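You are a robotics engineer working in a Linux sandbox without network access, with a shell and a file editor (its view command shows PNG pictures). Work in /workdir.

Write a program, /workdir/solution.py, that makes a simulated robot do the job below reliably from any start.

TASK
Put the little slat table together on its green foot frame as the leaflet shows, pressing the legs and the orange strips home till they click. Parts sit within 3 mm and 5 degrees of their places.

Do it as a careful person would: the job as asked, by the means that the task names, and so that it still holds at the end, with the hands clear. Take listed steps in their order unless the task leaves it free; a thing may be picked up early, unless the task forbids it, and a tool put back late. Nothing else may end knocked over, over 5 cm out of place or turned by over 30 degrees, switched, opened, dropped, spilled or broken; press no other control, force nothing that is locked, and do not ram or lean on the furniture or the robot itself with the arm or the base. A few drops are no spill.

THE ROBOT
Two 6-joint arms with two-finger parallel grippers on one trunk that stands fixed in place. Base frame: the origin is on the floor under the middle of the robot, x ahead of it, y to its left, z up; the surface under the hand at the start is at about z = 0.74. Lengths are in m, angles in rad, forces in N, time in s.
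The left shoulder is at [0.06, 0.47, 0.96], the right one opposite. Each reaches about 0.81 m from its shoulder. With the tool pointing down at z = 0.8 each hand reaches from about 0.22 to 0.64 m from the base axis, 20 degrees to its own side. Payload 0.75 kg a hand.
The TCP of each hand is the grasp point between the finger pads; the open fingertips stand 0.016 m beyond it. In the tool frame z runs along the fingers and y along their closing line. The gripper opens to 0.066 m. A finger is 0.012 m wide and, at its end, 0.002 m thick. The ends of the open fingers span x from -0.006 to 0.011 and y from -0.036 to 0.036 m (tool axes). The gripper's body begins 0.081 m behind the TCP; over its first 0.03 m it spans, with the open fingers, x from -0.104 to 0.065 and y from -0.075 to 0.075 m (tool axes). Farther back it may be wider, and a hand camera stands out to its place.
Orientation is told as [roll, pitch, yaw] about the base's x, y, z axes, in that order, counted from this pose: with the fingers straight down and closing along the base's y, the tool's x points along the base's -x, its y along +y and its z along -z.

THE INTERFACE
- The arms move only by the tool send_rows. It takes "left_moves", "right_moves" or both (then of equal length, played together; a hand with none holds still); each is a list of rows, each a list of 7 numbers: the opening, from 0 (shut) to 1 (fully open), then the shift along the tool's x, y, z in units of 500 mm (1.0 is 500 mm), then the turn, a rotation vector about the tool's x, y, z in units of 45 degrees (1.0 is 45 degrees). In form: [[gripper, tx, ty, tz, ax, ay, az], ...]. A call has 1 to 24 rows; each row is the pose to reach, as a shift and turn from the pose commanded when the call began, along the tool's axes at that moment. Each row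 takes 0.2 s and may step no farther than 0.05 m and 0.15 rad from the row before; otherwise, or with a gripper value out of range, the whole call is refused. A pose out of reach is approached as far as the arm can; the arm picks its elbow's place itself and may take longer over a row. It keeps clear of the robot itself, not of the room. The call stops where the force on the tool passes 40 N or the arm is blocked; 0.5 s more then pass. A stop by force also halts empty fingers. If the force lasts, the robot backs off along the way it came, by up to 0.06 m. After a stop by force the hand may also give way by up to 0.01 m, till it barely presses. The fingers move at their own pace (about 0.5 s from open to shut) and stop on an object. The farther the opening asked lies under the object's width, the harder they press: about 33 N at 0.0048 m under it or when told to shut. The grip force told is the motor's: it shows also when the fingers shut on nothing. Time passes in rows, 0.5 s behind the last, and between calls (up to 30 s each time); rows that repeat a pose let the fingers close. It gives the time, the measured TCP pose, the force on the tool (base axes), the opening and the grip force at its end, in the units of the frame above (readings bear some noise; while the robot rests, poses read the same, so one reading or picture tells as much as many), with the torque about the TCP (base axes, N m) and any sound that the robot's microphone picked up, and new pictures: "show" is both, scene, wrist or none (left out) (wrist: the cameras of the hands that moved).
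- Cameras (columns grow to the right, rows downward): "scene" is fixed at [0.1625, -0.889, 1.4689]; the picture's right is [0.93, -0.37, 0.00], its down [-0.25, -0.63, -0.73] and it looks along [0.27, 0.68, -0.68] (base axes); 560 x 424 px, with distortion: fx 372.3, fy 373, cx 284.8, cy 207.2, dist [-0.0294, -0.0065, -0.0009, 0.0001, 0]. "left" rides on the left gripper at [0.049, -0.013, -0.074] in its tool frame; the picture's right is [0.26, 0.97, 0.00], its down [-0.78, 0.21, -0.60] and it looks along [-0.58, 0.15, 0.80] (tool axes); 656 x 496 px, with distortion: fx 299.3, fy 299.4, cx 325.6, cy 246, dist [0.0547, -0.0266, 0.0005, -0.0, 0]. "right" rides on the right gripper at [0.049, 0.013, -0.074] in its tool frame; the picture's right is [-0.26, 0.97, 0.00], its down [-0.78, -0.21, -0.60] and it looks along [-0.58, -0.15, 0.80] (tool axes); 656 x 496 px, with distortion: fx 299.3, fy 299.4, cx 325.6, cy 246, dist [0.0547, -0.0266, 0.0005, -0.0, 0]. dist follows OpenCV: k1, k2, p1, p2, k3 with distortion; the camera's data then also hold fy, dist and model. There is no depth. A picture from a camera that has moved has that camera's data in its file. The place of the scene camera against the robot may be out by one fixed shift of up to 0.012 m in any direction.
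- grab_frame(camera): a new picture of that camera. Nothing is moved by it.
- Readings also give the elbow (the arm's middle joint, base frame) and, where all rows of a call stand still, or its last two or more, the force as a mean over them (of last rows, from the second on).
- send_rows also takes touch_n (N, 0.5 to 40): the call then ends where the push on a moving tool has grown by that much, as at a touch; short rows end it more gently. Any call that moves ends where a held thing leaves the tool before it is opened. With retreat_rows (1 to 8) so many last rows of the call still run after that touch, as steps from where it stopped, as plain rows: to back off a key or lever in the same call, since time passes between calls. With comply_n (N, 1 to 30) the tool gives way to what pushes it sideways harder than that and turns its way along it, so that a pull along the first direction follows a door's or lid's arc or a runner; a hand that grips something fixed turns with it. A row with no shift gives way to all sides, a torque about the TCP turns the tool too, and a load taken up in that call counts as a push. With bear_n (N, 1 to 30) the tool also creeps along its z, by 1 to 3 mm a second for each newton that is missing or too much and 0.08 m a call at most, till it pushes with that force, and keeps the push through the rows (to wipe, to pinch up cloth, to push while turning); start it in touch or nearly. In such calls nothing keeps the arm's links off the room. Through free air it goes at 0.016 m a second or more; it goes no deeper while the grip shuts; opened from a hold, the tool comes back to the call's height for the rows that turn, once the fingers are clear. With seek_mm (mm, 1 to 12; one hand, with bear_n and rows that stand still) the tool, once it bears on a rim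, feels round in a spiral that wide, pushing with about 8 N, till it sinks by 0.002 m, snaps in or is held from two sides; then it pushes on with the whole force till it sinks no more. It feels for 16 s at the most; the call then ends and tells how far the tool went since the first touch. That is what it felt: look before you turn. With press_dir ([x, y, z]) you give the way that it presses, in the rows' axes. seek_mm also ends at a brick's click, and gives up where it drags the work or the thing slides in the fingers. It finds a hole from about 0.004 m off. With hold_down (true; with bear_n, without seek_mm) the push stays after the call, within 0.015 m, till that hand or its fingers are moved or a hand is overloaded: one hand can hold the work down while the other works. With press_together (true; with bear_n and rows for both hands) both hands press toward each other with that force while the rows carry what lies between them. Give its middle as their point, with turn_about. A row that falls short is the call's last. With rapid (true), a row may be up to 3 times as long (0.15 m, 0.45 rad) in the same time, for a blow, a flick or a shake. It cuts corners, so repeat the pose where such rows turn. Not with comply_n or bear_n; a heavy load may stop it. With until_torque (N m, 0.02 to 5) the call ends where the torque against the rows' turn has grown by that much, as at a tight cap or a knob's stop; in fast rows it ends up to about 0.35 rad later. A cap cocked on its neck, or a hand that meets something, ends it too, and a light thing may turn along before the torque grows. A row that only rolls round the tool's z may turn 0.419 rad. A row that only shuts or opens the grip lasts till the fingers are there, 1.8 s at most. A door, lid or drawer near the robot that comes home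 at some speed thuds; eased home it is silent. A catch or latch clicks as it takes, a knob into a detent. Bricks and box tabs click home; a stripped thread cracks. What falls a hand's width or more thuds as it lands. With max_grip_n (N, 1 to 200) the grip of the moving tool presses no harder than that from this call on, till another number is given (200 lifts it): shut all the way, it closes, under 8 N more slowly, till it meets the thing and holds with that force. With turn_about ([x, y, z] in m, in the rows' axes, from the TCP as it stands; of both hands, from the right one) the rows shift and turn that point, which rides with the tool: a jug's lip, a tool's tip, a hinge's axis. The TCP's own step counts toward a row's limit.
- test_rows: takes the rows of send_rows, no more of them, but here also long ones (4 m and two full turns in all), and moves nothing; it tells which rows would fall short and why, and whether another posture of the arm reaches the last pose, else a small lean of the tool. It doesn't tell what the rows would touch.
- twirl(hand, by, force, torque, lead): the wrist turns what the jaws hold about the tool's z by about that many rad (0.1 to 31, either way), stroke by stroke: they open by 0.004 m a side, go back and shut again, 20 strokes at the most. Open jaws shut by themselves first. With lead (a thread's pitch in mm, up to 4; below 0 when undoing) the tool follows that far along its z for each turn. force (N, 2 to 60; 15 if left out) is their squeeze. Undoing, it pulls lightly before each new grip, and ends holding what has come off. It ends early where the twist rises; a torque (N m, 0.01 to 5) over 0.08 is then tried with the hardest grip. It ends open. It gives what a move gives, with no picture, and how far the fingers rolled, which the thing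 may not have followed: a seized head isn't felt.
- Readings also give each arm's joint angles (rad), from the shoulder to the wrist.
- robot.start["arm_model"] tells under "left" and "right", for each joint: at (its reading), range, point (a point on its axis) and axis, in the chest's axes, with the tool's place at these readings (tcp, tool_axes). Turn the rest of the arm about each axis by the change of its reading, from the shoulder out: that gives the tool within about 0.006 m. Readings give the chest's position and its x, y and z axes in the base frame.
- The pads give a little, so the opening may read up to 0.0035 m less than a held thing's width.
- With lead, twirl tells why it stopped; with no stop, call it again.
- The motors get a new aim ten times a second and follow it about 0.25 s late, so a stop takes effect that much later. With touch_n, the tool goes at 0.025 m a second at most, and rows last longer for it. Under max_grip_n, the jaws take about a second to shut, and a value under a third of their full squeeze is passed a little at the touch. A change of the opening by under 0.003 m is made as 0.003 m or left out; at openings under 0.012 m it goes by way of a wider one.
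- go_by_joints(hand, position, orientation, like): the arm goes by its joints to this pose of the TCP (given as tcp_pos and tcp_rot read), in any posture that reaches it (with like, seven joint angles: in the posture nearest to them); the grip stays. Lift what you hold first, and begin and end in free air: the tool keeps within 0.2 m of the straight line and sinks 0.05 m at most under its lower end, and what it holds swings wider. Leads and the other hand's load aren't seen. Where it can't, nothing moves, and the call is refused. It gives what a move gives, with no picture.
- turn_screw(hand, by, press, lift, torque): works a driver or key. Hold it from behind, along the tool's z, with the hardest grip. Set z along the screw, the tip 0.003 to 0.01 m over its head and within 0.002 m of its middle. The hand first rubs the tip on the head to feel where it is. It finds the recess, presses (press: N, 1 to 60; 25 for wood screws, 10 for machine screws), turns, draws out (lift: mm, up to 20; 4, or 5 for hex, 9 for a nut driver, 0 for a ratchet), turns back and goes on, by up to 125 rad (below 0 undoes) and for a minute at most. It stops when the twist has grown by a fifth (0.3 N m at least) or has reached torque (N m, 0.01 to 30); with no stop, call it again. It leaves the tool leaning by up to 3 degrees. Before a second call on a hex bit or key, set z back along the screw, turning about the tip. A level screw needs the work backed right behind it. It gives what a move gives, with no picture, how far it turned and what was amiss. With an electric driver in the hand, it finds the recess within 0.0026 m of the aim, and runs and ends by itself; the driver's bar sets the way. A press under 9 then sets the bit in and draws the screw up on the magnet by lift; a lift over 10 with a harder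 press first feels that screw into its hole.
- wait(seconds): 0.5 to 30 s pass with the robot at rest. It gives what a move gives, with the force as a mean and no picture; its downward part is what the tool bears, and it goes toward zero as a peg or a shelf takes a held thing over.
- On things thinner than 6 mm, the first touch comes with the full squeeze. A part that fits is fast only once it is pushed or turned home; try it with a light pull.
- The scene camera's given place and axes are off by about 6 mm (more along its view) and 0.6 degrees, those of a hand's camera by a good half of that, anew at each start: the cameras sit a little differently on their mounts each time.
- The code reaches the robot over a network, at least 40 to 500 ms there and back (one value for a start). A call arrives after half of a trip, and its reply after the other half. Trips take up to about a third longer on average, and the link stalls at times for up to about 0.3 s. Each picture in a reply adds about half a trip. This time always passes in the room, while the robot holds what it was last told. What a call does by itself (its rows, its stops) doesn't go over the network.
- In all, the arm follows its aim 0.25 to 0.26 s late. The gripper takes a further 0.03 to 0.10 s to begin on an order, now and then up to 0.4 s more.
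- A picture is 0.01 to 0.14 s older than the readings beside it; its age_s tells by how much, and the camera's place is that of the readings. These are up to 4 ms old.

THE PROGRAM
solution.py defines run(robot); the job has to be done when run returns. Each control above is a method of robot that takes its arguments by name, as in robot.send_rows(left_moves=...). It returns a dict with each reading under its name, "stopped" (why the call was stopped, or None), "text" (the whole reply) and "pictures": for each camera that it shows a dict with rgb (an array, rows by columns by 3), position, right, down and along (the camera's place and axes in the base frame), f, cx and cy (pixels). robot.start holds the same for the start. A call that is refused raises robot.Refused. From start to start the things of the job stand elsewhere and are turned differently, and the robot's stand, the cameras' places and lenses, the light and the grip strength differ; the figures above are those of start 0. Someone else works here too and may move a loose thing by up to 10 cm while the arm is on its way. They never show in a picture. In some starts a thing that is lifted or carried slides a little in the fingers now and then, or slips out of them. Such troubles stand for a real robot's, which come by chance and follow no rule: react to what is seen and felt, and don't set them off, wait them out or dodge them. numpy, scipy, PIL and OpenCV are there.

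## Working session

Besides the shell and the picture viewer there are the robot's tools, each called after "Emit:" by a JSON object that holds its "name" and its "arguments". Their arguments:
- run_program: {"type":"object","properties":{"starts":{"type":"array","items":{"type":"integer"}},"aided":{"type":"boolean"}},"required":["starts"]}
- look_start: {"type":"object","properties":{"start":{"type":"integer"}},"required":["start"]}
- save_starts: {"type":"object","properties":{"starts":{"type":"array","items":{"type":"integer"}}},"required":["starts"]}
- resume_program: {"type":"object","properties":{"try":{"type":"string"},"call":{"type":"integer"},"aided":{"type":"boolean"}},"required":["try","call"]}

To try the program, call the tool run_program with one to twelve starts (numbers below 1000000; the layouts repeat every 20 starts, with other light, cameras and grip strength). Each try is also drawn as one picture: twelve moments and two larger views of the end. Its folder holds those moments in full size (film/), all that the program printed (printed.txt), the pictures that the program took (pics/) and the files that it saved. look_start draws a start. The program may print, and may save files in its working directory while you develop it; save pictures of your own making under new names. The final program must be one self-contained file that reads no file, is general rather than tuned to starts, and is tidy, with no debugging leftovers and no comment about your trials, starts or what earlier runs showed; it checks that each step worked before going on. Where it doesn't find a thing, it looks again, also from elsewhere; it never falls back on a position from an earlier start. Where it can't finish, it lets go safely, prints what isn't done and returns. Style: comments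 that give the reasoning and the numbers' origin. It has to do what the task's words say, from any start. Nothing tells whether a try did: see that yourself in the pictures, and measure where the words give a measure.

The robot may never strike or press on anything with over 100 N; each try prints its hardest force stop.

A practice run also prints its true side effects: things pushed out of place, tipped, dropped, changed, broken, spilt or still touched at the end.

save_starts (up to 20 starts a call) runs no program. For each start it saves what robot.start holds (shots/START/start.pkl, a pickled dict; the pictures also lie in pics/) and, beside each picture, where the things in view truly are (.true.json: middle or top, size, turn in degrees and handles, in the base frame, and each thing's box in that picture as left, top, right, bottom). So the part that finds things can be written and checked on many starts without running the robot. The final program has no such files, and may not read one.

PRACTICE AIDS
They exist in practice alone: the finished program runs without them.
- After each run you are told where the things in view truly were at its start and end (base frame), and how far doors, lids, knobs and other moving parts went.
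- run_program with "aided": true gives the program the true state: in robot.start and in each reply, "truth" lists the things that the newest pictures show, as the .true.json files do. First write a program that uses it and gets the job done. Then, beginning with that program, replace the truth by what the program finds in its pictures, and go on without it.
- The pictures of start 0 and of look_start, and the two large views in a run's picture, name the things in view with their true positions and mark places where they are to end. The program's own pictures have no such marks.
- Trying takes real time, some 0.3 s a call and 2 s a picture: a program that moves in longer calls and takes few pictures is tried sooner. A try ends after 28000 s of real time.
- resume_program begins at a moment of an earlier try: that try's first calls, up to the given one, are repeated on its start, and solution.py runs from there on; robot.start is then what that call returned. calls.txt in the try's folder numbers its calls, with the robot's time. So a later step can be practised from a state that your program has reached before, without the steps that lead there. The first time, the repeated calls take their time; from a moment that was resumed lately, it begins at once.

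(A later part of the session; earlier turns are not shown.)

```bash
cd /workdir; cat dev/p/e_arm.py
```

```text
# ---------------------------------------------------------------- the arms
# Link lengths and joint ranges are those of the robot's arm model; the ranges keep a little spare.

UPPER_ARM = np.array([0.05955, 0, 0.3])
FOREARM, HAND = 0.3, 0.1997
JOINT_LOW = np.array([-2.6, -1.5, 0.36, -2.6, 0.25, -2.98])
JOINT_HIGH = np.array([2.6, 1.17, 2.75, 2.6, 2.12, 2.98])
OPENING = 0.066
CRUISE = 0.94  # with the TCP this high, a carried part clears all that stands on the table by 2 cm
FINGERS_DOWN = np.diag([-1.0, 1.0, -1.0])

# Measured by moving each joint to and fro in small steps, and by pressing on the table:
PLAY = np.array([5.5, 13.5, 8, 3.5, 2.5, 6.5]) * 1e-3  # half the band in which friction holds a joint, rad
SAG = np.array([0, 18, 7, 0, 1.5, 0]) * 1e-3           # middle of that band (reading less command), rad
SCATTER = np.array([1.3, 2.5, 4.0]) * 1e-3             # how unevenly the three big joints step, rad
STIFFNESS = np.array([150, 270, 200, 40, 60, 8.0])     # N m per rad

# How well a pose is to be met (m and rad, along the goal's axes).
ROUGHLY = np.array([3 * MM, 2 * MM, 3 * MM, 0.02, 0.02, 0.015])
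CLOSELY = np.array([2 * MM, 1 * MM, 0.7 * MM, 0.008, 0.006, 0.008])

# The finger's outline as the hand's camera sees it: x, y (outward from its pad) and z in the tool
# frame, mm. Each edge is start, end and the direction out of the finger.
FINGER_EDGES = np.array([[[7.0, 0, 16.2], [0.0, 0, 16.2], [0, 0, 1]],
                         [[-2.1, 0.2, 14.4], [-16.4, 4.1, -25.4], [-1, 0, 0]],
                         [[8.7, 3.4, 14.0], [15.3, 17.0, -18.2], [1, 1, 0.5]]]) * MM
FINGER_BODIES = [np.array(corners) * MM for corners in (
    [[8.3, 0, 16.2], [8.3, 2.5, 16.2], [-1.5, 0, 16.2], [-1.5, 2.5, 16.2],
     [21, 7, -45], [21, 29, -45], [-27, 7, -55], [-27, 30, -55]],
    [[x, y, z] for x, z in ((17, -27), (26, -38), (29, -46), (29, -56), (10, -56)) for y in (5.5, 27)],
    [[x, y, z] for x in (-30, 25) for y in (6, 30) for z in (-50, -80)])]
PAD = np.array([3.4, 0, 16.2]) * MM  # middle of the fingertips' end, tool frame


def forward(shoulder, q):
    upper = about_z(q[0]) @ about_y(q[1])
    fore = upper @ about_y(q[2])
    tool = fore @ about_z(q[3]) @ about_y(q[4]) @ about_z(q[5])
    return pose(tool, shoulder + upper @ UPPER_ARM + FOREARM * fore[:, 2] + HAND * tool[:, 2])


def backward(shoulder, tools):
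    """Joint angles (elbow up) for one tool pose or an array of them. Beyond reach, the elbow's
    angle runs on below its range."""
    wrist = tools[..., :3, 3] - HAND * tools[..., :3, 2] - shoulder
    x, y, z = np.moveaxis(wrist, -1, 0)
    upper, crank = np.linalg.norm(UPPER_ARM), np.arctan2(UPPER_ARM[0], UPPER_ARM[2])
    cosine = (x * x + y * y + z * z - upper ** 2 - FOREARM ** 2) / (2 * upper * FOREARM)
    bend = np.arccos(np.clip(cosine, -1, 1))
    turn = np.arctan2(y, x)
    lean = np.arctan2(np.hypot(x, y), z) - np.arctan2(FOREARM * np.sin(bend), upper + FOREARM * np.cos(bend)) - crank
    slope = lean + bend + crank
    fore = Rotation.from_euler("ZY", np.stack([turn, slope], -1).reshape(-1, 2)).as_matrix()
    hand = np.swapaxes(fore.reshape(tools.shape[:-2] + (3, 3)), -1, -2) @ tools[..., :3, :3]
    return np.stack([turn, lean, bend + crank - np.maximum(cosine - 1, 0), np.arctan2(hand[..., 1, 2], hand[..., 0, 2]),
                     np.arccos(np.clip(hand[..., 2, 2], -1, 1)), np.arctan2(hand[..., 2, 1], -hand[..., 2, 0])], -1)


def jacobian(function, q):
    here = function(q)
    return np.stack([gap(here, function(q + 1e-6 * unit)) / 1e-6 for unit in np.eye(len(q))], 1)


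def tool_at(position, yaw=0.0, tilt=0.0):
    """Fingers down and closing across the heading `yaw`, then swung forward by `tilt`."""
    return pose(about_z(yaw) @ about_y(-tilt) @ FINGERS_DOWN, position)


def between(a, b, share):
    step = gap(a, b) * share
    return pose(twist(step)[:3, :3] @ a[:3, :3], a[:3, 3] + step[:3])


class Arm:
    """One arm with its camera. Poses given to it and by it are true ones, unless they are called aims."""

    def __init__(self, robot, side):
        self.robot, self.side = robot, side
        self.sign = 1 if side == "left" else -1
        self.shoulder = np.array([0.06, 0.47 * self.sign, 0.96])
        # What the readings get wrong: six joint zeros, a twist of the tool, the shoulder's place.
        self.errors = np.zeros(15)
        # The hand's camera in the tool frame, from the robot's data sheet till the fingers tell better.
        s = self.sign
        axes = np.array([[0.2562 * s, 0.9666, 0], [-0.7758, 0.2056 * s, -0.5966], [-0.5767, 0.1528 * s, 0.8025]])
        self.eye = pose(Rotation.from_matrix(axes.T).as_matrix(), (0.0487, -0.0128 * s, -0.0738))
        self.sag, self.band = SAG.copy(), PLAY.copy()
        self.opening, self.snapped = OPENING, False
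        self.read(robot.start)
        self.aim, self.aim_known = forward(self.shoulder, self.q - self.sag), False

    # -- what the arm knows of itself

    def read(self, reply):
        """The joint angles and the TCP are read with separate noise, so both are merged."""
        def reading(name):
            return np.array(reply[f"{self.side}_{name}"])

        self.reply = reply
        for sound in re.findall("snap|click|pop", str(reply.get("heard"))):
            self.snapped = sound != "pop"  # a catch pops when it lets go again
        q = reading("joint angles")[[0, 1, 3, 4, 5, 6]] * [-self.sign, 1, 1, -self.sign, 1, -self.sign]
        tcp = pose(Rotation.from_euler("xyz", reading("tcp_rot")).as_matrix() @ FINGERS_DOWN, reading("tcp_pos"))
        weights = np.array([3.5] * 3 + [1] * 3)  # noise: 0.16 mm and 0.55 mrad, against 0.55 mrad a joint
        slopes = jacobian(lambda a: forward(self.shoulder, a), q) * weights[:, None]
        miss = gap(forward(self.shoulder, q), tcp) * weights
        self.q = q + np.linalg.solve(slopes.T @ slopes + np.eye(6), slopes.T @ miss)
        self.width = float(reading("gripper_width"))
        self.force = np.array(reply.get(f"{self.side}_mean force", reading("ft_force")))

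    def tool(self, q=None, errors=None):
        q, errors = self.q if q is None else q, self.errors if errors is None else errors
        return forward(self.shoulder + errors[12:], q + errors[:6]) @ twist(errors[6:12])

    def joints_for(self, tools):
        return backward(self.shoulder + self.errors[12:], tools @ inverse(twist(self.errors[6:12]))) - self.errors[:6]

    def spare(self, tools):
        """How far, in rad, the tightest joint is from the end of its range."""
        q = self.joints_for(tools)
        return np.minimum(q - JOINT_LOW, JOINT_HIGH - q).min(-1)

    # -- seeing

    def picture(self):
        reply = self.robot.grab_frame(camera=self.side)
        self.read({**self.reply, "heard": None, **reply})
        picture = Picture(reply["pictures"][self.side])
        picture.arm, picture.q, picture.width = self, self.q, self.width
        return self.mask(picture)

    def mask(self, picture):
        picture.covered[:] = 0
        for body, side in itertools.product(FINGER_BODIES, (-1, 1)):
            picture.cover(carry(inverse(self.eye), (body + [0, picture.width / 2, 0]) * [1, side, 1]))
        return picture

    def camera(self, picture):
        return self.tool(picture.q) @ self.eye

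    def viewpoint(self, point, yaw, tilt, distance, ahead=20 * DEG):
        """The tool pose that shows the point `ahead` of the fingers' direction. Up to about
        24 degrees the picture is free of the fingers."""
        seen = self.eye[:3, 3] * [1, 0, 1] + distance * np.array([-np.sin(ahead), 0, np.cos(ahead)])
        return tool_at(point, yaw, tilt) @ at(*-seen)

    def bearing(self, point):
        return np.arctan2(point[1] - self.shoulder[1], point[0] - self.shoulder[0])

    def find_eye(self, pictures):
        """The camera sits some millimetres off its stated place; the fingers' outline shows where.
        Tells whether it did."""
        columns = [[], [], []]
        for (start, end, out), side in itertools.product(FINGER_EDGES, (-1, 1)):
            points = np.linspace(start, end, 10 if start[2] == end[2] else 30) + [0, pictures[0].width / 2, 0]
            for column, item in zip(columns, (points, (end - start) * 20, out / MM)):
                column.append(np.broadcast_to(item, points.shape) * [1, side, 1])
        edges = [np.vstack(column) for column in columns]
        edges += [np.full(len(edges[0]), "finger"), np.ones(len(edges[0]))]
        # Only the fingers are dark in all pictures, so the brightest of each pixel shows them clean.
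        merged = copy(pictures[0])
        merged.rgb, merged.covered = np.max([picture.rgb for picture in pictures], axis=0), 0 * merged.covered
        fit = max((fit_edges(merged, lambda eye: edges, inverse(self.eye), [4 * MM] * 3 + [0.006] * 3, reach)
                   for reach in (40, 64)), key=Fit.share)
        if fit.share() < 0.8:
            return False
        self.eye = inverse(fit.pose)
        for picture in pictures:
            self.mask(picture)
        return True

    # -- moving

    def call(self, control, **arguments):
        try:
            self.read(getattr(self.robot, control)(**arguments))
        except self.robot.Refused as refusal:
            raise Trouble(f"the robot refused a move: {refusal}") from refusal

    def play(self, aims):
        """Sends aims as rows. Returns why the robot stopped, if it did."""
        for first in range(0, len(aims), 24):
            batch = aims[first:first + 24]
            scale = np.array([0.5] * 3 + [np.pi / 4] * 3)
            rows = [[self.opening / OPENING, *map(float, untwist(inverse(self.aim) @ aim) / scale)] for aim in batch]
            self.call("send_rows", **{f"{self.side}_moves": rows}, show="none")
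            self.aim = batch[-1]
            if self.reply["stopped"] or "out of reach" in self.reply["text"]:
                # The robot has put its aim about where the tool is, without telling exactly where.
                self.aim, self.aim_known = forward(self.shoulder, self.q), False
                return self.reply["stopped"] or "out of reach"
        return None

    def learn_aim(self):
        """Makes the robot's aim known again by giving it outright. Only for free air."""
        turn = Rotation.from_matrix(self.aim[:3, :3] @ FINGERS_DOWN).as_euler("xyz")
        self.call("go_by_joints", hand=self.side, position=self.aim[:3, 3].tolist(), orientation=turn.tolist(),
                  like=list(self.reply[f"{self.side}_joint angles"]))
        self.aim_known = not self.reply["stopped"]

    def command(self, goals, pace):
        """Goes through joint commands in rows of at most `pace` m and 0.13 rad."""
        previous, aims = backward(self.shoulder, self.aim), []
        for goal in goals:
            fine = [forward(self.shoulder, q) for q in np.linspace(previous, goal, 9)]
            size = np.array([untwist(inverse(a) @ b) for a, b in zip(fine, fine[1:])]) * 8
            count = int(np.ceil(max(np.linalg.norm(size[:, :3], axis=1).max() / pace,
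                                    np.linalg.norm(size[:, 3:], axis=1).max() / 0.13, 1)))
            aims += [forward(self.shoulder, q) for q in np.linspace(previous, goal, count + 1)[1:]]
            previous = goal
        return self.play(aims)

    def drive(self, waypoints, pace=0.03, free=True):
        """Goes through joint angles, as they will read. Each command leads by the band of friction on
        the side toward which the joint moves. A move through free air teaches band and sag."""
        ways = np.tanh(np.diff([self.q, *waypoints], axis=0) / 0.0015)
        stop = self.command(waypoints - self.sag + self.band * ways, pace)
        log("  drive", self.side, len(waypoints), self.q, (self.q - backward(self.shoulder, self.aim)) * 1000, ways[-1], fine=2)
        if stop:
            raise Trouble(f"the {self.side} arm stopped: {stop}")
        if free:
            error = np.clip(self.q - waypoints[-1], -0.012, 0.012) * np.abs(ways[-1]) * [1, 1, 1, 0.5, 0.5, 0.7]
            self.sag += 0.35 * error
            self.band = np.clip(self.band - 0.2 * error * ways[-1], 0.4 * PLAY, 2 * PLAY)

    def press(self, point, forces):
        """Presses straight down at a point of the tool's frame, harder and harder till something
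        snaps. Aiming deeper would not do: the soft joints would push as much sideways. So each
        joint's command leads by just the torque that the force takes of it."""
        start = self.q
        leads = -jacobian(lambda q: self.tool(q) @ at(*point), start)[2] / STIFFNESS
        for force in forces:
            if self.force[2] > 34:  # at 40 N the robot would stop
                break
            caught = self.snapped  # after the snap, one more push seats the part fully
            stop = self.command([start - self.sag + force * leads + self.band * np.tanh(force * leads / 0.01)], 0.012)
            log("push", force, gap(self.tool(start), self.tool())[:3] * 1000, self.force)
            if stop or caught:
                break
        self.drive([self.q], 0.003, free=False)

    def line(self, start, goal, pace=0.03):
        size = gap(start, goal)
        count = int(np.ceil(max(np.linalg.norm(size[:3]) / (0.95 * pace), np.linalg.norm(size[3:]) / 0.12, 1)))
        tools = np.array([between(start, goal, k / count) for k in range(1, count + 1)])
        # High up and far out the arm cannot hold the tool upright: it is drawn in toward the shoulder.
        for tool in tools:
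            inward = (self.shoulder - tool[:3, 3]) * [1, 1, 0]
            for _ in range(40):
                if self.joints_for(tool)[2] > JOINT_LOW[2] - 0.02:
                    break
                tool[:3, 3] += 2 * MM * inward / np.linalg.norm(inward)
        return list(self.joints_for(tools))

    def glide(self, *goals, pace=0.03, free=True):
        """Straight lines through the goals."""
        stations = [self.tool(), *goals]
        self.drive([q for a, b in zip(stations, goals) for q in self.line(a, b, pace)], pace, free)

    def travel(self, goal, held=None):
        """Up to cruising height, across by the joints, and down to the goal. What is held stays level."""
        def raised(tool):
            hanging = 0 if held is None else 0.17 * abs((tool @ held)[2, 0])  # of a slanting bar's far end
            return at(z=max(0, CRUISE + hanging - tool[2, 3])) @ tool

        if not self.aim_known:
            self.glide(raised(self.tool()))
            self.learn_aim()
        up = self.line(self.tool(), raised(self.tool()))
        down = self.line(goal, raised(goal))[::-1] + [self.joints_for(goal)]
        across = []
        for q in np.linspace(up[-1], down[0], 2 + int(np.abs(down[0] - up[-1]).max() / 0.3))[1:-1]:
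            middle = self.tool(q)
            if held is not None and self.joints_for(levelled(middle @ held) @ inverse(held))[4] < JOINT_HIGH[4]:
                middle = levelled(middle @ held) @ inverse(held)
            across.append(self.line(middle, raised(middle))[-1])
        self.drive(up + across + down)

    def grip(self, opening):
        self.opening = float(np.clip(opening, 0, OPENING))
        self.play([self.aim])

    def holds(self, width):
        """The pads give, so the opening reads about 1 mm under the width."""
        return abs(self.width - width + 1 * MM) < 3 * MM

    def miss(self, goal, held=np.eye(4)):
        """How far the goal lies from the frame `held` (given in the tool's), along the goal's axes."""
        return along_axes(goal) @ gap(self.tool() @ held, goal)

    def nudge(self, goal, held, tolerance, free=True):
        """One small step toward the goal. The big joints step unevenly, so each is left held by its
        friction unless moving it promises to do better than the wrist alone can."""
        slopes = along_axes(goal) @ jacobian(lambda q: self.tool(q) @ held, self.q) / tolerance[:, None]
        miss = self.miss(goal, held) / tolerance
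        choices = []
        for big in itertools.product((False, True), repeat=3):
            moving = np.array(big + (True,) * 3)
            step = np.zeros(6)
            step[moving] = np.linalg.lstsq(slopes[:, moving], miss, rcond=None)[0]
            spread = ((slopes[:, :3] * SCATTER * big) ** 2).sum()
            choices.append((((miss - slopes @ step) ** 2).sum() + spread, moving, step))
        _, moving, step = min(choices, key=lambda choice: choice[0])
        wanted = self.q + step / max(1, np.abs(step).max() / 0.08)
        self.drive([wanted], 0.01, free)
        log("  nudge", moving[:3] * 1, "step", step * 1000, "err", (self.q - wanted) * 1000, "miss", self.miss(goal, held) * 1000, fine=1)

    def settle(self, goal, tolerance, held=np.eye(4), tries=8):
        """Nudges, in free air, till the miss is within the tolerance (m and rad, along the goal's axes)."""
        if self.spare(goal @ inverse(held)) < -0.02:
            raise Trouble(f"the {self.side} arm does not reach that far")
        for _ in range(tries):
            if (np.abs(self.miss(goal, held)) < tolerance).all():
                return
            self.nudge(goal, held, tolerance)
            if self.force[2] > 20:  # friction alone shows as up to 15 N
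                raise Trouble(f"the {self.side} hand has met something")


def calibrate(arms, sightings):
    """Adjusts the arms' errors and the things' places to sightings (arm, picture, fit, thing).
    The things lie level at known heights."""
    pictures = list(dict.fromkeys(picture for _, picture, _, _ in sightings))
    things = list(dict.fromkeys(thing for *_, thing in sightings))
    # Unknowns and their spreads. Joint zeros are off by a few degrees, the tool and the shoulder by
    # millimetres, each picture has a small error of its own, and a thing may be anywhere.
    of_arm = [0.015] * 3 + [0.04] * 3 + [1.5 * MM] * 3 + [0.004] * 3 + [8 * MM, 3 * MM, 2 * MM]
    spreads = [(arm, of_arm) for arm in arms]
    spreads += [(picture, [0.3 * MM] * 3 + [0.002] * 3) for picture in pictures]
    spreads += [(thing, [1.0] * 3) for thing in things]
    ends = np.cumsum([len(spread) for _, spread in spreads])
    columns = {key: slice(end - len(spread), end) for (key, spread), end in zip(spreads, ends)}
    prior = np.concatenate([spread for _, spread in spreads]) ** -2
    floor = np.diag([0.3 * MM, 0.3 * MM, 1 * MM, 0.02, 0.006, 0.002]) ** 2  # what the models' errors leave of a fit

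    slopes, roots = np.zeros((len(sightings), 6, ends[-1])), []
    for slope, (arm, picture, fit, thing) in zip(slopes, sightings):
        by_errors = jacobian(lambda errors: arm.tool(picture.q, errors) @ arm.eye @ fit.pose, arm.errors)
        slope[:, columns[arm]] = along_axes(thing.place) @ by_errors
        slope[:, columns[picture]] = slope[:, columns[arm]][:, 6:12]
        slope[:, columns[thing]] = -np.eye(6)[:, [0, 1, 5]]
        roots.append(np.linalg.cholesky(np.linalg.inv(np.linalg.inv(fit.information + np.eye(6)) + floor)).T)
    slopes, trust = roots @ slopes, np.ones(len(sightings))
    for _ in range(6):
        misses = np.array([root @ untwist(inverse(thing.place) @ arm.camera(picture) @ fit.pose)
                           for root, (arm, picture, fit, thing) in zip(roots, sightings)])
        weighted, pull = (slopes * trust[:, None, None]).reshape(-1, ends[-1]), np.zeros(ends[-1])
        pull[:15 * len(arms)] = np.concatenate([arm.errors for arm in arms])
        step = -np.linalg.solve(weighted.T @ slopes.reshape(-1, ends[-1]) + np.diag(prior),
                                weighted.T @ misses.ravel() + prior * pull)
        for arm in arms:
            arm.errors = arm.errors + step[columns[arm]]
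        for thing in things:
            x, y, yaw = step[columns[thing]]
            thing.place = thing.place @ at(x, y, 0, yaw)
        off = np.linalg.norm(misses + slopes @ step, axis=1)
        trust = 1 / (1 + (off / 3) ** 2)  # a sighting over three standard deviations off counts little
```

```bash
cd /workdir; cat dev/p/f_plan.py dev/p/h_run.py
```

```text
# ---------------------------------------------------------------- holds and places

def lattice(*ranges):
    return np.array(list(itertools.product(*(np.linspace(a, b, 2 + int((b - a) / 20)) for a, b in ranges)))) * MM


# The hand behind its fingers, in the tool frame (mm): slider, the housing opposite the camera, camera, wrist.
HAND_POINTS = np.vstack([lattice((-25, 25), (-75, 75), (-100, -81)), lattice((-104, -20), (-30, 30), (-113, -95)),
                         lattice((25, 70), (-30, 30), (-98, -60)), lattice((-35, 35), (-35, 35), (-240, -130))[::2]])
FINGER_POINTS = np.vstack([np.linspace(FINGER_BODIES[0][:4], FINGER_BODIES[0][4:], 9).reshape(-1, 3), FINGER_BODIES[1]])
# The slab that carries the arms overhangs the table's near edge, up to x = 0.175.
PLATFORM = [Box(at(-0.025), (0.4, 1.22, 0.84))]
# The room that the finished table takes up.
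FINISHED = [Box(at(), (0.240, 0.204, RAIL_SEAT + RAIL_BODY + SLAT_BODY + 0.012))]


def holds(places, tilts, depth):
    """Tool poses in a part's frame, each with a cost. `places` are the fingertips' (x, z, cost); with
    `depth`, z is that of the fingertips' lowest corner. The camera sees best with little tilt."""
    return [(tool_at((x, 0, z + depth * abs(np.sin(tilt * DEG))), 0, tilt * DEG) @ at(*-PAD), cost + (tilt / 30) ** 2)
            for x, z, cost in places for tilt in tilts]


@dataclass(frozen=True, eq=False)
class Kind:
    name: str
    model: list
    cue: object
    level: float   # of its underside, where it is laid out
    width: float   # between the fingers
    holds: list
    entry: float = 0.0  # how far above its seat it can first touch
    depth: float = 0.0  # how much lower it is let go
    span: float = 0.0   # from its middle to its outer holes
    turns: tuple = (0, np.pi)  # about z, that leave it looking the same
    upright: object = None     # of a part that has rolled over: what it is when it lies right

    @property
    def height(self):
        body = self.model[0]
        return body.size[2] if isinstance(body, Box) else body.height

    @property
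    def holes(self):
        return np.array([[-self.span, 0, 0], [self.span, 0, 0]])


# Long parts are held toward the camera's end, so that this end is in the picture (it shows 54 mm
# behind the TCP). The fingertips stay 1.5 to 3 mm above the underside. A leg is held at half height.
TILTS, TIP = range(-10, 36, 5), 4.9 * MM
DETOUR = 9  # the cost of laying a part elsewhere first; for that, any hold along it will do


def bar_holds(best, second, z, farthest=0.075):
    anywhere = [(x, z, DETOUR + 10 * abs(x)) for x in np.arange(-farthest, farthest + MM, 0.025)]
    return holds([(best, z, 0), (second, z, 0.5)], TILTS, TIP) + holds(anywhere, range(-20, 41, 10), TIP)


SLAT_HOLDS = bar_holds(-0.068, -0.056, 1.5 * MM, 0.1)
FOOT_HOLDS = holds([(0, 2.5 * MM, 0), (-0.02, 2.5 * MM, 0.7), (-0.04, 2.5 * MM, 2)], TILTS, TIP)
FOOT = Kind("foot frame", FRAME, green, TABLE, 0.022, FOOT_HOLDS)
# A leg's shiny foot is not seen but reckoned from its top, so it is expected to touch 1.5 mm early.
LEGS = Kind("leg", LEG, None, TABLE + 0.006, 0.016, holds([(0, 0.048, 0), (0, 0.058, 0.4)], range(0, 41, 5), 0),
            SOCKET_TOP - LEG_SEAT + 1.5 * MM, 8 * MM, 0, tuple(np.arange(0, 360, 15) * DEG))
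RAILS = Kind("rail", RAIL, green, TABLE, 0.022, bar_holds(-0.050, -0.034, 3 * MM), SPIGOT, 8 * MM, SOCKET_Y)
STRIPS = Kind("strip", STRIP, warm, TABLE, 0.018, bar_holds(-0.060, -0.050, 3 * MM), PEG - SLAT_BODY, 4 * MM, PEGS[-1])
PALE_SLATS = Kind("pale slat", slat("pale"), warm, REST_TOP, 0.030, SLAT_HOLDS, PEG, 7 * MM, BAR_X)
DARK_SLATS = Kind("dark slat", slat("brown"), brown, REST_TOP, 0.030, SLAT_HOLDS, PEG, 7 * MM, BAR_X)
LEG_HOLDER = Kind("leg holder", HOLDER, warm, TABLE, 0.055, [])


def held_at_end(kind):
    """The kind without the holds that are only good for a detour."""
    return replace(kind, holds=[(hold, cost) for hold, cost in kind.holds if cost < DETOUR])


def on_side(kind, x):
    """A bar that has rolled onto its side, to be gripped 14 mm deep at x."""
    length, width, height = kind.model[0].size
    return replace(kind, model=[replace(kind.model[0], size=(length, height, width))], width=height, span=0,
                   holds=holds([(x, width - 0.014, 0)], TILTS, TIP), upright=kind)


# A rail is gripped between two pegs, which now stand out sideways. A slat is alike on both faces,
# and a rail cannot rest on its pegs, so only a strip can lie on its back.
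ON_SIDE = {kind: on_side(kind, -0.034 if kind is RAILS else -0.060) for kind in (RAILS, STRIPS, PALE_SLATS, DARK_SLATS)}
ON_BACK = replace(held_at_end(STRIPS), upright=STRIPS)

# The leaflet's steps in their order: what goes where, in the foot frame's frame.
STEPS = [(LEGS, [at(x, y, LEG_SEAT) for x in (-BAR_X, BAR_X) for y in (-SOCKET_Y, SOCKET_Y)]),
         (RAILS, [at(x, 0, RAIL_SEAT, np.pi / 2) for x in (-BAR_X, BAR_X)]),
         (DARK_SLATS, [at(0, y, RAIL_SEAT + RAIL_BODY) for y in PEGS[[0, -1]]]),
         (PALE_SLATS, [at(0, y, RAIL_SEAT + RAIL_BODY) for y in PEGS[1:-1]]),
         (STRIPS, [at(x, 0, RAIL_SEAT + RAIL_BODY + SLAT_BODY, np.pi / 2) for x in (-BAR_X, BAR_X)])]
MARGIN = 7 * MM  # between an open finger and the part


@dataclass(eq=False)
class Thing:
    kind: Kind
    place: np.ndarray = None  # where it lies, or where it was taken from
    held: np.ndarray = None   # its pose in the tool's frame while it is in a hand
    fallen: bool = False      # then it may lie on top of something

    def shapes(self):
        return moved(self.kind.model, self.place)


def others(things, but):
    return [shape for thing in things if thing not in but for shape in thing.shapes()]


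def tools_for(kind, places):
    """Tool poses that hold the part at the places, by [place, hold, turn]."""
    return (np.reshape(places, (-1, 1, 1, 4, 4)) @ np.array([at(yaw=turn) for turn in kind.turns])
            @ np.array([hold for hold, _ in kind.holds])[:, None])


def reach_costs(arm, tools):
    """Nothing with the joints well within their ranges, also 4 cm higher up; infinite beyond them."""
    spare = np.minimum(arm.spare(tools), arm.spare(at(z=0.04) @ tools) + 0.04)
    twisted = (arm.joints_for(tools)[..., 5] / 2.5) ** 2
    return np.where(spare > 0.05, 3 * np.exp(-np.maximum(spare, 0) / 0.12), np.inf) + twisted


def any_turn(costs):
    return costs.min(-1, keepdims=True)


def with_room(costs, kind, tools, obstacles):
    """Adds nothing where the open hand is well clear of the obstacles, and infinity where it is not clear."""
    costs = np.where((tools[..., 2, :3] @ HAND_POINTS.T).min(-1) + tools[..., 2, 3] > TABLE + 0.01, costs, np.inf)
    possible = np.isfinite(costs)
    if possible.any():
        finger, tools = FINGER_POINTS + [0, kind.width / 2 + MARGIN, 0], tools[possible]
        for points, least in ((np.vstack([finger, finger * [1, -1, 1]]), 2 * MM), (HAND_POINTS, 10 * MM)):
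            room = clearance(points @ np.swapaxes(tools[:, :3, :3], 1, 2) + tools[:, None, :3, 3], obstacles) - least
            costs[possible] += np.where(room > 0, 2 * np.exp(-np.maximum(room, 0) / least), np.inf)
    return costs


def hold_costs(arm, kind, place, obstacles):
    """The cost of each hold and turn on a part at this place."""
    tools = tools_for(kind, place)[0]
    return with_room(reach_costs(arm, tools), kind, tools, [*PLATFORM, *obstacles])


def carry_costs(kind, pick_costs, place_costs):
    """The cost of each hold, with the part turned the best way at either end."""
    return pick_costs.min(-1) + place_costs.min(-1) + [cost for _, cost in kind.holds]


def rim(model, spacing=0.012):
    """Points round the model's boxes."""
    points = []
    for box in model:
        if isinstance(box, Box):
            corners = np.array([[-1, -1, 0], [1, -1, 0], [1, 1, 0], [-1, 1, 0], [-1, -1, 0]]) * box.size / 2
            for a, b in zip(corners, corners[1:]):
                points.append(carry(box.place, np.linspace(a, b, 2 + int(np.linalg.norm(b - a) / spacing))))
    return np.vstack(points)


def spread_out(points, places):
    return points @ np.swapaxes(places[:, :3, :3], 1, 2) + places[:, None, :3, 3]


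def filled(model):
    """The model with the room under its boxes filled in, which is shut to a hand that comes from above."""
    return [Box(at(z=-shape.place[2, 3]) @ shape.place, np.add(shape.size, (0, 0, shape.place[2, 3])))
            if isinstance(shape, Box) else shape for shape in model]


def way_out(kind, place, table):
    """The shortest level shift that gets a part 15 mm clear of the platform's edge and of the table's top."""
    if kind is LEGS or place[2, 3] > TABLE + 0.03:  # then it lies or leans on top of them
        return at()
    roofs = footprint(PLATFORM + [shape for shape in table if shape.place[2, 3] > TABLE + 0.05])
    ways = circle(np.arange(0, 360, 15) * DEG)[0]
    shifts = np.array([at(*far * way) for far in np.arange(0, 0.1, 5 * MM) for way in ways])
    return shifts[np.minimum(clearance(spread_out(rim(kind.model), shifts @ place), roofs), 0.015).argmax()]


class Ground:
    """The part of the table that is known to be there and free of strange things: what the kit's
    parts enclose as they are laid out, and 15 mm more, but for the rest under the six slats."""

    def __init__(self, things):
        self.sides = ConvexHull(rim(others(things, []))[:, :2]).equations
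        self.slots = np.array([thing.place for thing in things if thing.kind.level == REST_TOP])
        along = np.angle(np.sum([np.exp(2j * heading(slot)) for slot in self.slots])) / 2
        self.rest = at(*self.slots[:, :2, 3].mean(0), TABLE, along)

    def free(self, model, places):
        """Those of the places at which the model would lie flat on the table."""
        corners = spread_out(rim(model, 1), places)
        places = places[(corners[..., :2] @ self.sides[:, :2].T + self.sides[:, 2] < 15 * MM).all((-1, -2))]
        return places[clearance(spread_out(rim(model), places), footprint(moved(SLAT_REST, self.rest))) > 8 * MM]


def choose_site(arms, frame, things, ground):
    """Where to build the table. Both arms must reach every seat, and each part has to be taken from
    beside the growing table. Returns the foot frame's place, and the rails and strips in its way."""
    right, left = arms
    bars = [thing for thing in things if thing.kind in (RAILS, STRIPS)]
    sites = np.array([at(x, y, TABLE, yaw * DEG) for x in np.arange(0.32, 0.50, 0.012)
                      for y in np.arange(-0.17, 0.09, 0.012) for yaw in range(90, 181, 10)])
    sites = np.concatenate([[frame.place], ground.free(FRAME, sites)])
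    edge = spread_out(rim(FINISHED), sites)
    sites = sites[clearance(edge, footprint([*PLATFORM, *others(things, bars)])) > 12 * MM]
    loads = []  # for each rail, slat and strip: the costs of taking it, and by site those of seating it
    for kind, seats in STEPS[1:]:
        arm = right if kind in (RAILS, STRIPS) else left
        direct = held_at_end(kind)
        placing = np.max([any_turn(reach_costs(arm, tools_for(direct, sites @ seat))) for seat in seats], axis=0)
        around = [thing for thing in things if thing.kind is not LEGS]
        loads += [(thing, direct, hold_costs(arm, direct, thing.place, others(around, [thing])), placing)
                  for thing in things if thing.kind is kind]
    legs = [thing.place for thing in things if thing.kind is LEGS]
    from_holder = any_turn(reach_costs(right, tools_for(LEGS, legs))).max(0)
    best = (np.inf, None, None)
    bounds = sum(placing.min((1, 2)) for *_, placing in loads)
    for k in np.argsort(bounds):
        total, in_way, table = bounds[k], [], moved(FINISHED, sites[k])
        for thing, kind, picking, placing in loads:
            if total >= best[0]:
                break
            costs, room = picking + placing[k], clearance(rim(thing.shapes()), footprint(table))
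            if room < 0.12:
                costs = with_room(costs, kind, tools_for(kind, thing.place)[0], table)
            cost = carry_costs(kind, costs, np.zeros(1)).min() - placing[k].min()
            if cost > DETOUR - 1 or room < 8 * MM:
                in_way.append(thing)
                cost = DETOUR if thing in bars else 3 * DETOUR
            total += cost
        if total < best[0]:
            sockets = reach_costs(right, tools_for(LEGS, sites[k] @ np.array(STEPS[0][1])))
            total += carry_costs(LEGS, from_holder, sockets).min(-1).sum()
        if total < best[0] and not np.allclose(sites[k], frame.place):
            around = others(things, in_way)
            ends = [[hold_costs(arm, FOOT, place, around) for place in (frame.place, sites[k])] for arm in arms]
            total += min(carry_costs(FOOT, *costs).min() for costs in ends)
        best = min(best, (total, sites[k], in_way), key=lambda choice: choice[0])
    if best[1] is not None:
        log("site", len(sites), round(best[0], 1))
        return best[1:]
    raise Trouble("there is no room to build the table")


def choose_spot(arms, kind, picking, seats, now, later, ground):
    """Where to lay a part so that it can be taken from there to the seats. `picking` is what each hold
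    costs each arm now; `now` and `later` are what stands about when it is laid down and taken again."""
    spots = np.array([at(x, y, TABLE, yaw * DEG) for x in np.arange(0.2, 0.62, 0.015)
                      for y in np.arange(-0.55, 0.55, 0.015) for yaw in range(0, 180, 15)])
    spots = ground.free(kind.model, spots)
    if kind.level == REST_TOP:
        spots = np.concatenate([spots, ground.slots])
    spots = spots[clearance(spread_out(rim(kind.model), spots), footprint([*PLATFORM, *now, *later])) > 12 * MM]
    if not len(spots):
        raise Trouble(f"there is no room to lay the {kind.name} aside")
    tools = tools_for(kind, spots)
    reaching = [reach_costs(arm, tools) for arm in arms]
    placing = [any_turn(reach_costs(arm, tools_for(kind, seats))).max(0) for arm in arms]

    def trip(one_end, other_end):
        return np.min([carry_costs(kind, a, b).min(-1) for a, b in zip(one_end, other_end)], axis=0)

    bounds, best = trip(picking, reaching) + trip(reaching, placing), (np.inf, None)
    for k in np.argsort(bounds)[:600]:
        if bounds[k] >= best[0]:
            break
        laying = [with_room(costs[k], kind, tools[k], [*PLATFORM, *now]) for costs in reaching]
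        taking = [with_room(costs[k], kind, tools[k], [*PLATFORM, *later]) for costs in reaching]
        best = min(best, (trip(picking, laying) + trip(taking, placing), spots[k]), key=lambda choice: choice[0])
    if best[1] is None:
        raise Trouble(f"the {kind.name} cannot be brought within reach")
    log("spot", len(spots), round(best[0], 1), best[1][:2, 3] * 1000)
    return best[1]


def choose_meeting(arms, grips):
    """How to turn a bar, high up between the shoulders, so that each arm can reach its grip on it."""
    angles = list(itertools.product(range(0, 360, 15), (-15, 0, 15), range(0, 360, 15)))
    places = np.array([pose(turn, (0.32, 0, 1.12)) for turn in Rotation.from_euler("ZYX", angles, True).as_matrix()])
    # The less the hands point upward, the higher they stay above the table.
    costs = sum(reach_costs(arm, places @ grip) + 2 * np.maximum((places @ grip)[:, 2, 2] + 0.5, 0) ** 2
                for arm, grip in zip(arms, grips))
    return places[costs.argmin()]




def run(robot):
    job = Job(robot)
    try:
        job.get_bearings()
        job.make_room()
        job.build()
    except Exception as trouble:  # whatever went wrong, the hands are to end empty and clear
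        print(f"Giving up: {trouble}. Not fitted: {job.not_done()}.")
        log("GAVE UP", traceback.format_exc()[-600:])
    job.stand_down()
```

```bash
cd /workdir; cat dev/p/a_geo.py dev/p/b_shapes.py; cat dev/t_907b.py; cat dev/offpics.py
```

```text
import itertools
import re
from contextlib import suppress
from copy import copy, deepcopy
from dataclasses import dataclass, replace
from functools import partial, reduce

import cv2
import numpy as np
from scipy.spatial import ConvexHull
from scipy.spatial.transform import Rotation

MM = 0.001
DEG = np.pi / 180
AXES = np.eye(3)


class Trouble(Exception):
    """A step did not work."""


class BaseLost(Trouble):
    """What a part is to be put on is not where it was."""


# ---------------------------------------------------------------- poses (4 x 4 matrices)

def pose(rotation=AXES, position=(0, 0, 0)):
    out = np.eye(4)
    out[:3, :3], out[:3, 3] = rotation, position
    return out


def about_x(angle):
    c, s = np.cos(angle), np.sin(angle)
    return np.array([[1, 0, 0], [0, c, -s], [0, s, c]])


def about_y(angle):
    c, s = np.cos(angle), np.sin(angle)
    return np.array([[c, 0, s], [0, 1, 0], [-s, 0, c]])


def about_z(angle):
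    c, s = np.cos(angle), np.sin(angle)
    return np.array([[c, -s, 0], [s, c, 0], [0, 0, 1]])


def at(x=0.0, y=0.0, z=0.0, yaw=0.0):
    return pose(about_z(yaw), (x, y, z))


def inverse(a):
    return pose(a[:3, :3].T, -a[:3, :3].T @ a[:3, 3])


def carry(a, points):
    return np.asarray(points) @ a[:3, :3].T + a[:3, 3]


def twist(six):
    """The pose made of a shift and a rotation vector."""
    return pose(cv2.Rodrigues(np.array(six[3:6], float))[0], six[:3])


def untwist(a):
    return np.r_[a[:3, 3], Rotation.from_matrix(a[:3, :3]).as_rotvec()]


def gap(a, b):
    """Shift and turn that lead from pose a to pose b, along the base's axes."""
    return untwist(pose(b[:3, :3] @ a[:3, :3].T, b[:3, 3] - a[:3, 3]))


def along_axes(a):
    """The matrix that turns a shift and turn from the base's axes into those of pose a."""
    return np.kron(np.eye(2), a[:3, :3].T)


def heading(a):
    return np.arctan2(a[1, 0], a[0, 0])


def levelled(a):
    return at(*a[:3, 3], heading(a))


def ramp(value, low, high):
    return np.clip((value - low) / (high - low), 0, 1)


# ---------------------------------------------------------------- shapes
# A model is a list of shapes. A shape tells the edges it shows to an eye, where a sight line runs
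# through it, and how far points lie from it, all in its own frame. An edge is (points, direction
# along it, direction out of the shape, cue, size); the cue names what tells inside from outside.

def circle(angles):
    out = np.c_[np.cos(angles), np.sin(angles), np.zeros(len(angles))]
    return out, np.c_[-out[:, 1], out[:, 0], out[:, 2]]


@dataclass(frozen=True)
class Box:
    """Stands on its pose, centred in x and y."""
    place: np.ndarray
    size: tuple
    cue: str = ""
    rounding: float = 0.0

    def corners(self):
        x, y, z = self.size
        return np.array([[-x / 2, -y / 2, 0], [x / 2, y / 2, z]])

    def edges(self, eye):
        ends = self.corners()
        faces = (eye < ends[0], eye > ends[1])
        for along, i, j in ((0, 1, 2), (1, 0, 2)):
            count = max(10, int(self.size[along] / (4 * MM)))
            for side, top in itertools.product((0, 1), (0, 1)):
                if not (faces[side][i] or faces[top][j]):
                    continue
                points = np.empty((count, 3))
                points[:, along] = np.linspace(ends[0, along] + 3 * MM, ends[1, along] - 3 * MM, count)
                points[:, i], points[:, j] = ends[side, i], ends[top, j]
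                out = AXES[i] * (2 * side - 1) + AXES[j] * (2 * top - 1)
                if faces[side][i] and faces[top][j]:
                    # The crease between the lit top and a side: a rounded one shows at its middle.
                    yield points - 0.3 * self.rounding * out, AXES[along], out * [1, 1, -1], "crease", 3 * MM
                else:
                    graze = np.cross(AXES[along], points[0] - eye)
                    graze *= np.sign(graze @ out) / np.linalg.norm(graze)
                    # A lower edge lies in the thing's own shadow: it is trusted only when it is
                    # seen so steeply that the side above it shrinks to a line.
                    cue = self.cue if top or abs(graze[2]) < 0.12 else "under " + self.cue
                    yield points + self.rounding * (graze - out), AXES[along], out, cue, 1.0

    def crossing(self, eye, rays):
        inset = 0.3 * MM + self.rounding / 2
        low, high = self.corners()
        a, b = (low + inset - eye) / rays, (high - inset - eye) / rays
        return np.minimum(a, b).max(1), np.maximum(a, b).min(1)

    def distance(self, points):
        low, high = self.corners()
        over = np.maximum(low - points, points - high)
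        return np.linalg.norm(np.maximum(over, 0), axis=-1) + np.minimum(over.max(-1), 0)


@dataclass(frozen=True)
class Post:
    """An upright cylinder that stands on its pose. Its top may be chamfered."""
    place: np.ndarray
    radius: float
    height: float
    cue: str = ""
    chamfer: tuple = (0.0, 0.0)  # radius lost, height lost

    def edges(self, eye):
        away = np.hypot(eye[0], eye[1])
        front, half = np.arctan2(eye[1], eye[0]), np.arccos(min(1, self.radius / away))
        shaft = self.height - self.chamfer[1]
        if away > 2 * self.radius:
            heights = np.linspace(0, shaft, 2 + max(4, int(shaft / (3 * MM))))[1:-1, None] * AXES[2]
            for out in circle(front + np.array([-half, half]))[0]:
                yield self.radius * out + heights, AXES[2], out, self.cue, self.radius / 2
        if self.cue != "metal":
            # Of a chamfered top, the rim that reaches farther from the eye makes the outline.
            steep = self.chamfer[0] * eye[2] > self.chamfer[1] * away
            radius, z = (self.radius, shaft) if steep else (self.radius - self.chamfer[0], self.height)
            out, along = circle(front + np.pi + np.linspace(-1, 1, 9))
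            yield radius * out + z * AXES[2], along, out, self.cue, self.radius / 4

    def crossing(self, eye, rays):
        inset = 0.3 * MM + self.chamfer[0] / 2
        a, b = (rays[:, :2] ** 2).sum(1), rays[:, :2] @ eye[:2]
        root = np.sqrt(np.maximum(b * b - a * (eye[:2] @ eye[:2] - (self.radius - inset) ** 2), 0))
        low, high = (0.3 * MM - eye[2]) / rays[:, 2], (self.height - inset - eye[2]) / rays[:, 2]
        return (np.maximum((-b - root) / a, np.minimum(low, high)),
                np.minimum((-b + root) / a, np.maximum(low, high)))

    def distance(self, points):
        radial = np.hypot(points[..., 0], points[..., 1]) - self.radius
        upright = np.maximum(-points[..., 2], points[..., 2] - self.height)
        return np.hypot(np.maximum(radial, 0), np.maximum(upright, 0)) + np.minimum(np.maximum(radial, upright), 0)


@dataclass(frozen=True)
class Ring:
    """A level circle: the rim of a hole, or the bright top of a peg or of a leg's shoulder."""
    place: np.ndarray
    radius: float
    cue: str

    def edges(self, eye):
        if eye[2] > 0.25 * np.linalg.norm(eye):
            out, along = circle(np.linspace(0, 2 * np.pi, 16, endpoint=False))
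            yield self.radius * out, along, out, self.cue, min(self.radius, 4 * MM)


def moved(model, by):
    return [replace(shape, place=by @ shape.place) for shape in model]


def solids(model):
    return [shape for shape in model if not isinstance(shape, Ring)]


def unseen(model, eye, points):
    """Which points the model hides from the eye."""
    hidden = np.zeros(len(points), bool)
    for shape in solids(model):
        into = inverse(shape.place)
        origin = carry(into, eye)
        enter, leave = shape.crossing(origin, carry(into, points) - origin + 1e-9)
        hidden |= (enter < leave) & (enter < 1) & (leave > 0)
    return hidden


def outline(model, eye):
    """All edge samples that face the eye, as arrays in the model's frame."""
    columns = [[], [], [], [], []]
    for shape in model:
        if shape.cue:
            turn = shape.place[:3, :3].T
            for points, along, out, cue, size in shape.edges(carry(inverse(shape.place), eye)):
                spread = np.zeros_like(points)
                items = (carry(shape.place, points), (along + spread) @ turn, (out + spread) @ turn,
                         [cue] * len(points), [size] * len(points))
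                for column, item in zip(columns, items):
                    column.append(item)
    return [np.concatenate(column) for column in columns]


def clearance(points, model):
    """Least distance between the points (last but one axis) and the model."""
    return np.min([shape.distance(carry(inverse(shape.place), points)).min(-1) for shape in solids(model)], axis=0)


import sys,time;sys.path.insert(0,'/workdir/dev')
from offpics import *
S=load('/workdir/v/off0');np.set_printoptions(precision=1,suppress=True);at=S.at;DEG=S.DEG;MM=S.MM
S.REC.append(('grab_frame',0,0))
def pic_of(job,side,run,n,width):
    arm=getattr(job,side);pic=picture_of(S,arm,f'/workdir/runs/{run}/pics/{n:03d}_{side}.png',getattr(fresh(S),side).eye);pic.width=width;arm.q=pic.q;arm.width=width;return arm.mask(pic)
def find_held(arm,pic,kind):
    c=[S.fit_model(pic,kind.model,S.inverse(arm.eye)@S.inverse(h),S.LOOSE/2,24) for h,c in kind.holds if c<S.DETOUR]
    f=max(c,key=S.Fit.evidence);held=arm.eye@f.pose
    return S.pose(S.about_y(np.arctan2(held[0,2],held[2,2])),held[:3,3]*[1,0,1])
def chain(job,side,run,kind,seat,nums,last):
    arm=getattr(job,side);th=S.Thing(kind);b=job.frame
    b.place=at(*b.place[:2,3],S.TABLE,S.heading(b.place))
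    for i,n in enumerate(nums):
        pic=pic_of(job,side,run,n,kind.width-MM);S.log('--',n)
        if i==0:
            th.held=find_held(arm,pic,kind)
            if (arm.tool()@th.held)[:3,0]@(b.place@seat)[:3,0]<0: seat=seat@at(yaw=np.pi)
        job.look_in_hand(pic,th,(3,10,32))
        job.look_at_base(pic,b,job.assembly(),kind,arm.tool()@th.held,*(((8,24),S.LYING) if i==0 else ((4,12),S.JUST_SEEN)))
        S.log('   holes',(S.carry(S.inverse(b.place@seat@at(z=kind.entry))@arm.tool()@th.held,kind.holes)-kind.holes).ravel()*1000,'frame',S.untwist(b.place)*1000)
    for n in last:
        pic=pic_of(job,side,run,n,kind.width+.02);arm.grip=lambda *a:None;arm.picture=lambda:pic;th.place=b.place@seat
        S.log('--',n,job.sits(arm,th,seat,8*MM if kind is S.STRIPS else 3*MM),'frame',S.untwist(b.place)*1000)
if __name__=='__main__':
    run='046_start907';job,_=survey(S,run);arm=job.left
    F=at(.38,-.106,S.TABLE,-60*DEG)@at(5.8*MM,0,0,-.005);seats=S.STEPS[3][1]
    job.frame.place=F
    seat=seats[2];job.built=[(k,s) for k,ss in S.STEPS[:4] for s in ss if s is not seat]
    chain(job,'left',run,S.PALE_SLATS,seat,(470,477,490,493,495,501,504),(508,520))
    print(open('/workdir/v/off0/log.txt').read())
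"""the survey of a try, rebuilt from its saved pictures"""
from ev import *
def picture_of(S,arm,f,eye0):
    d=json.load(open(f[:-4]+'.json'));d['rgb']=np.clip(cv2.imread(f)[:,:,::-1]*float(os.environ.get('GAIN',1)),0,255)
    R=S.Rotation.from_matrix(np.array([d['right'],d['down'],d['along']]).T).as_matrix()
    p=S.Picture(d);p.arm,p.q,p.width=arm,S.backward(arm.shoulder,S.pose(R,d['position'])@S.inverse(eye0)),0.066;p.file=f
    return arm.mask(p)
def fresh(S):
    class Rb: start=pickle.load(open('/workdir/shots/0/start.pkl','rb'))
    return S.Job(Rb())
def survey(S,run):
    """job and its survey pictures (cached calibration)"""
    job=fresh(S);eye0={a.side:a.eye for a in job.arms};cache=f'/workdir/v/survey/{run}.pkl';os.makedirs('/workdir/v/survey',exist_ok=True)
    files={s:sorted(glob.glob(f'/workdir/runs/{run}/pics/*_{s}.png'))[1:] for s in('left','right')}
    job.more=lambda side,a,b:[picture_of(S,getattr(job,side),f,eye0[side]) for f in files[side][a:b]]
    if os.path.exists(cache):
        c=pickle.load(open(cache,'rb'))
        for a in job.arms: a.eye,a.errors=c[a.side]
        job.frame.place=c['frame'];return job,[picture_of(S,getattr(job,s),f,eye0[s]) for s,f in c['files']]
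    for a in job.arms:
        it=iter(files[a.side]);a.travel=lambda *x:None;a.picture=(lambda a,it:lambda:picture_of(S,a,next(it),eye0[a.side]))(a,it)
    pics=job.survey(job.right)+job.survey(job.left)
    pickle.dump({**{a.side:(a.eye,a.errors) for a in job.arms},'frame':job.frame.place,'files':[(p.arm.side,p.file) for p in pics]},open(cache,'wb'))
    return job,pics
RUNS=sorted(os.path.basename(d) for p in ('020_*','022_*','023_*','030_*') for d in glob.glob('/workdir/runs/'+p))
```

```bash
cd /workdir; ls runs/046_start915/pics | tail -50 | tr '\n' ' '; echo; cat runs/046_start915/printed.txt; sed -n 500,600p runs/046_start915/calls.txt | cut -c1-170; cat dev/mk.sh; cat dev/pm.py
```

```text
491_right.json 491_right.png 497_right.json 497_right.png 500_right.json 500_right.png 513_right.json 513_right.png 517_right.json 517_right.png 530_right.json 530_right.png 532_right.json 532_right.png 534_right.json 534_right.png 540_right.json 540_right.png 544_right.json 544_right.png 550_right.json 550_right.png 554_right.json 554_right.png 595_right.json 595_right.png 597_right.json 597_right.png 607_right.json 607_right.png 620_right.json 620_right.png 627_right.json 627_right.png 629_right.json 629_right.png 632_right.json 632_right.png 634_right.json 634_right.png 636_right.json 636_right.png 639_right.json 639_right.png 641_right.json 641_right.png 643_right.json 643_right.png 645_right.json 645_right.png 
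Fitting a strip: it is not right down on its seat.
Fitting a strip: the right arm stopped: stopped in row 7 (right hand): the held thing left the tool; the commanded pose is now the measured one.
Giving up: the strip is nowhere to be seen. Not fitted: 1 x strip.
500 722.3 s send_rows
501 723.4 s send_rows
502 724.3 s send_rows
503 724.5 s grab_frame
504 726.1 s send_rows
505 727.5 s send_rows
506 728.6 s send_rows
507 728.9 s grab_frame
508 730.6 s send_rows
509 732.1 s send_rows
510 733.9 s send_rows
511 734.8 s send_rows
512 736.0 s send_rows
513 736.9 s send_rows
514 738.0 s send_rows
515 738.9 s send_rows
516 739.9 s send_rows
517 740.9 s send_rows
518 746.5 s send_rows
519 747.7 s send_rows
520 748.6 s send_rows
521 750.2 s send_rows
522 751.5 s send_rows
523 752.5 s send_rows
524 753.5 s send_rows
525 754.5 s send_rows
526 755.4 s send_rows
527 756.3 s send_rows
528 757.3 s send_rows
529 758.3 s send_rows
530 763.2 s send_rows
531 764.4 s send_rows
532 765.3 s send_rows
533 766.9 s send_rows
534 767.9 s send_rows
535 769.2 s send_rows
536 770.2 s send_rows
537 771.3 s send_rows
538 772.3 s send_rows
539 773.3 s send_rows
540 774.2 s send_rows
541 775.1 s send_rows
542 776.1 s send_rows
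543 782.2 s send_rows
544 783.8 s send_rows
545 785.5 s send_rows
546 788.5 s send_rows
547 788.9 s grab_frame
548 790.7 s send_rows
549 790.9 s grab_frame
550 792.3 s send_rows
551 793.3 s send_rows
552 794.2 s send_rows
553 795.2 s send_rows
554 796.3 s send_rows
555 797.3 s send_rows
556 798.2 s send_rows
557 799.5 s send_rows
558 801.5 s send_rows
559 801.8 s grab_frame
560 803.0 s send_rows
561 804.0 s send_rows
562 805.0 s send_rows
563 806.0 s send_rows
564 807.1 s send_rows
565 808.3 s send_rows
566 809.2 s send_rows
567 810.1 s send_rows
568 811.3 s send_rows
569 813.3 s send_rows
570 815.1 s send_rows
571 815.4 s grab_frame
572 818.0 s send_rows
573 819.2 s send_rows
574 820.4 s send_rows
575 821.9 s send_rows
576 822.9 s go_by_joints
577 824.5 s send_rows
578 824.8 s grab_frame
579 842.3 s send_rows
580 842.6 s grab_frame
581 860.1 s send_rows
582 860.4 s grab_frame
583 877.8 s send_rows
584 878.0 s grab_frame
585 896.5 s send_rows
586 896.7 s grab_frame
587 914.8 s send_rows
588 915.0 s grab_frame
589 933.7 s send_rows
590 934.0 s grab_frame
591 957.1 s send_rows
592 957.3 s grab_frame
593 962.0 s send_rows
594 962.3 s grab_frame
595 970.9 s send_rows
#!/bin/bash
# mk.sh experiment.py : builds solution.py from the parts, the harness and an experiment
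cd /workdir; cat dev/p/[a-z]_*.py dev/harness.py $1 > solution.py; python -m py_compile solution.py
import sys,cv2,glob,numpy as np
run,cols,sc=sys.argv[1],int(sys.argv[2]),float(sys.argv[3]);ims=[]
for n in sys.argv[4:]:
    f=glob.glob(f'/workdir/runs/{run}/pics/{int(n):03d}_*.png')[0];im=cv2.resize(cv2.imread(f),None,fx=sc,fy=sc,interpolation=cv2.INTER_AREA)
    cv2.putText(im,n,(5,22),0,.7,(0,255,255),2);ims.append(im)
while len(ims)%cols: ims.append(ims[0]*0)
cv2.imwrite('/workdir/v/m.png',np.vstack([np.hstack(ims[i:i+cols]) for i in range(0,len(ims),cols)]))
```

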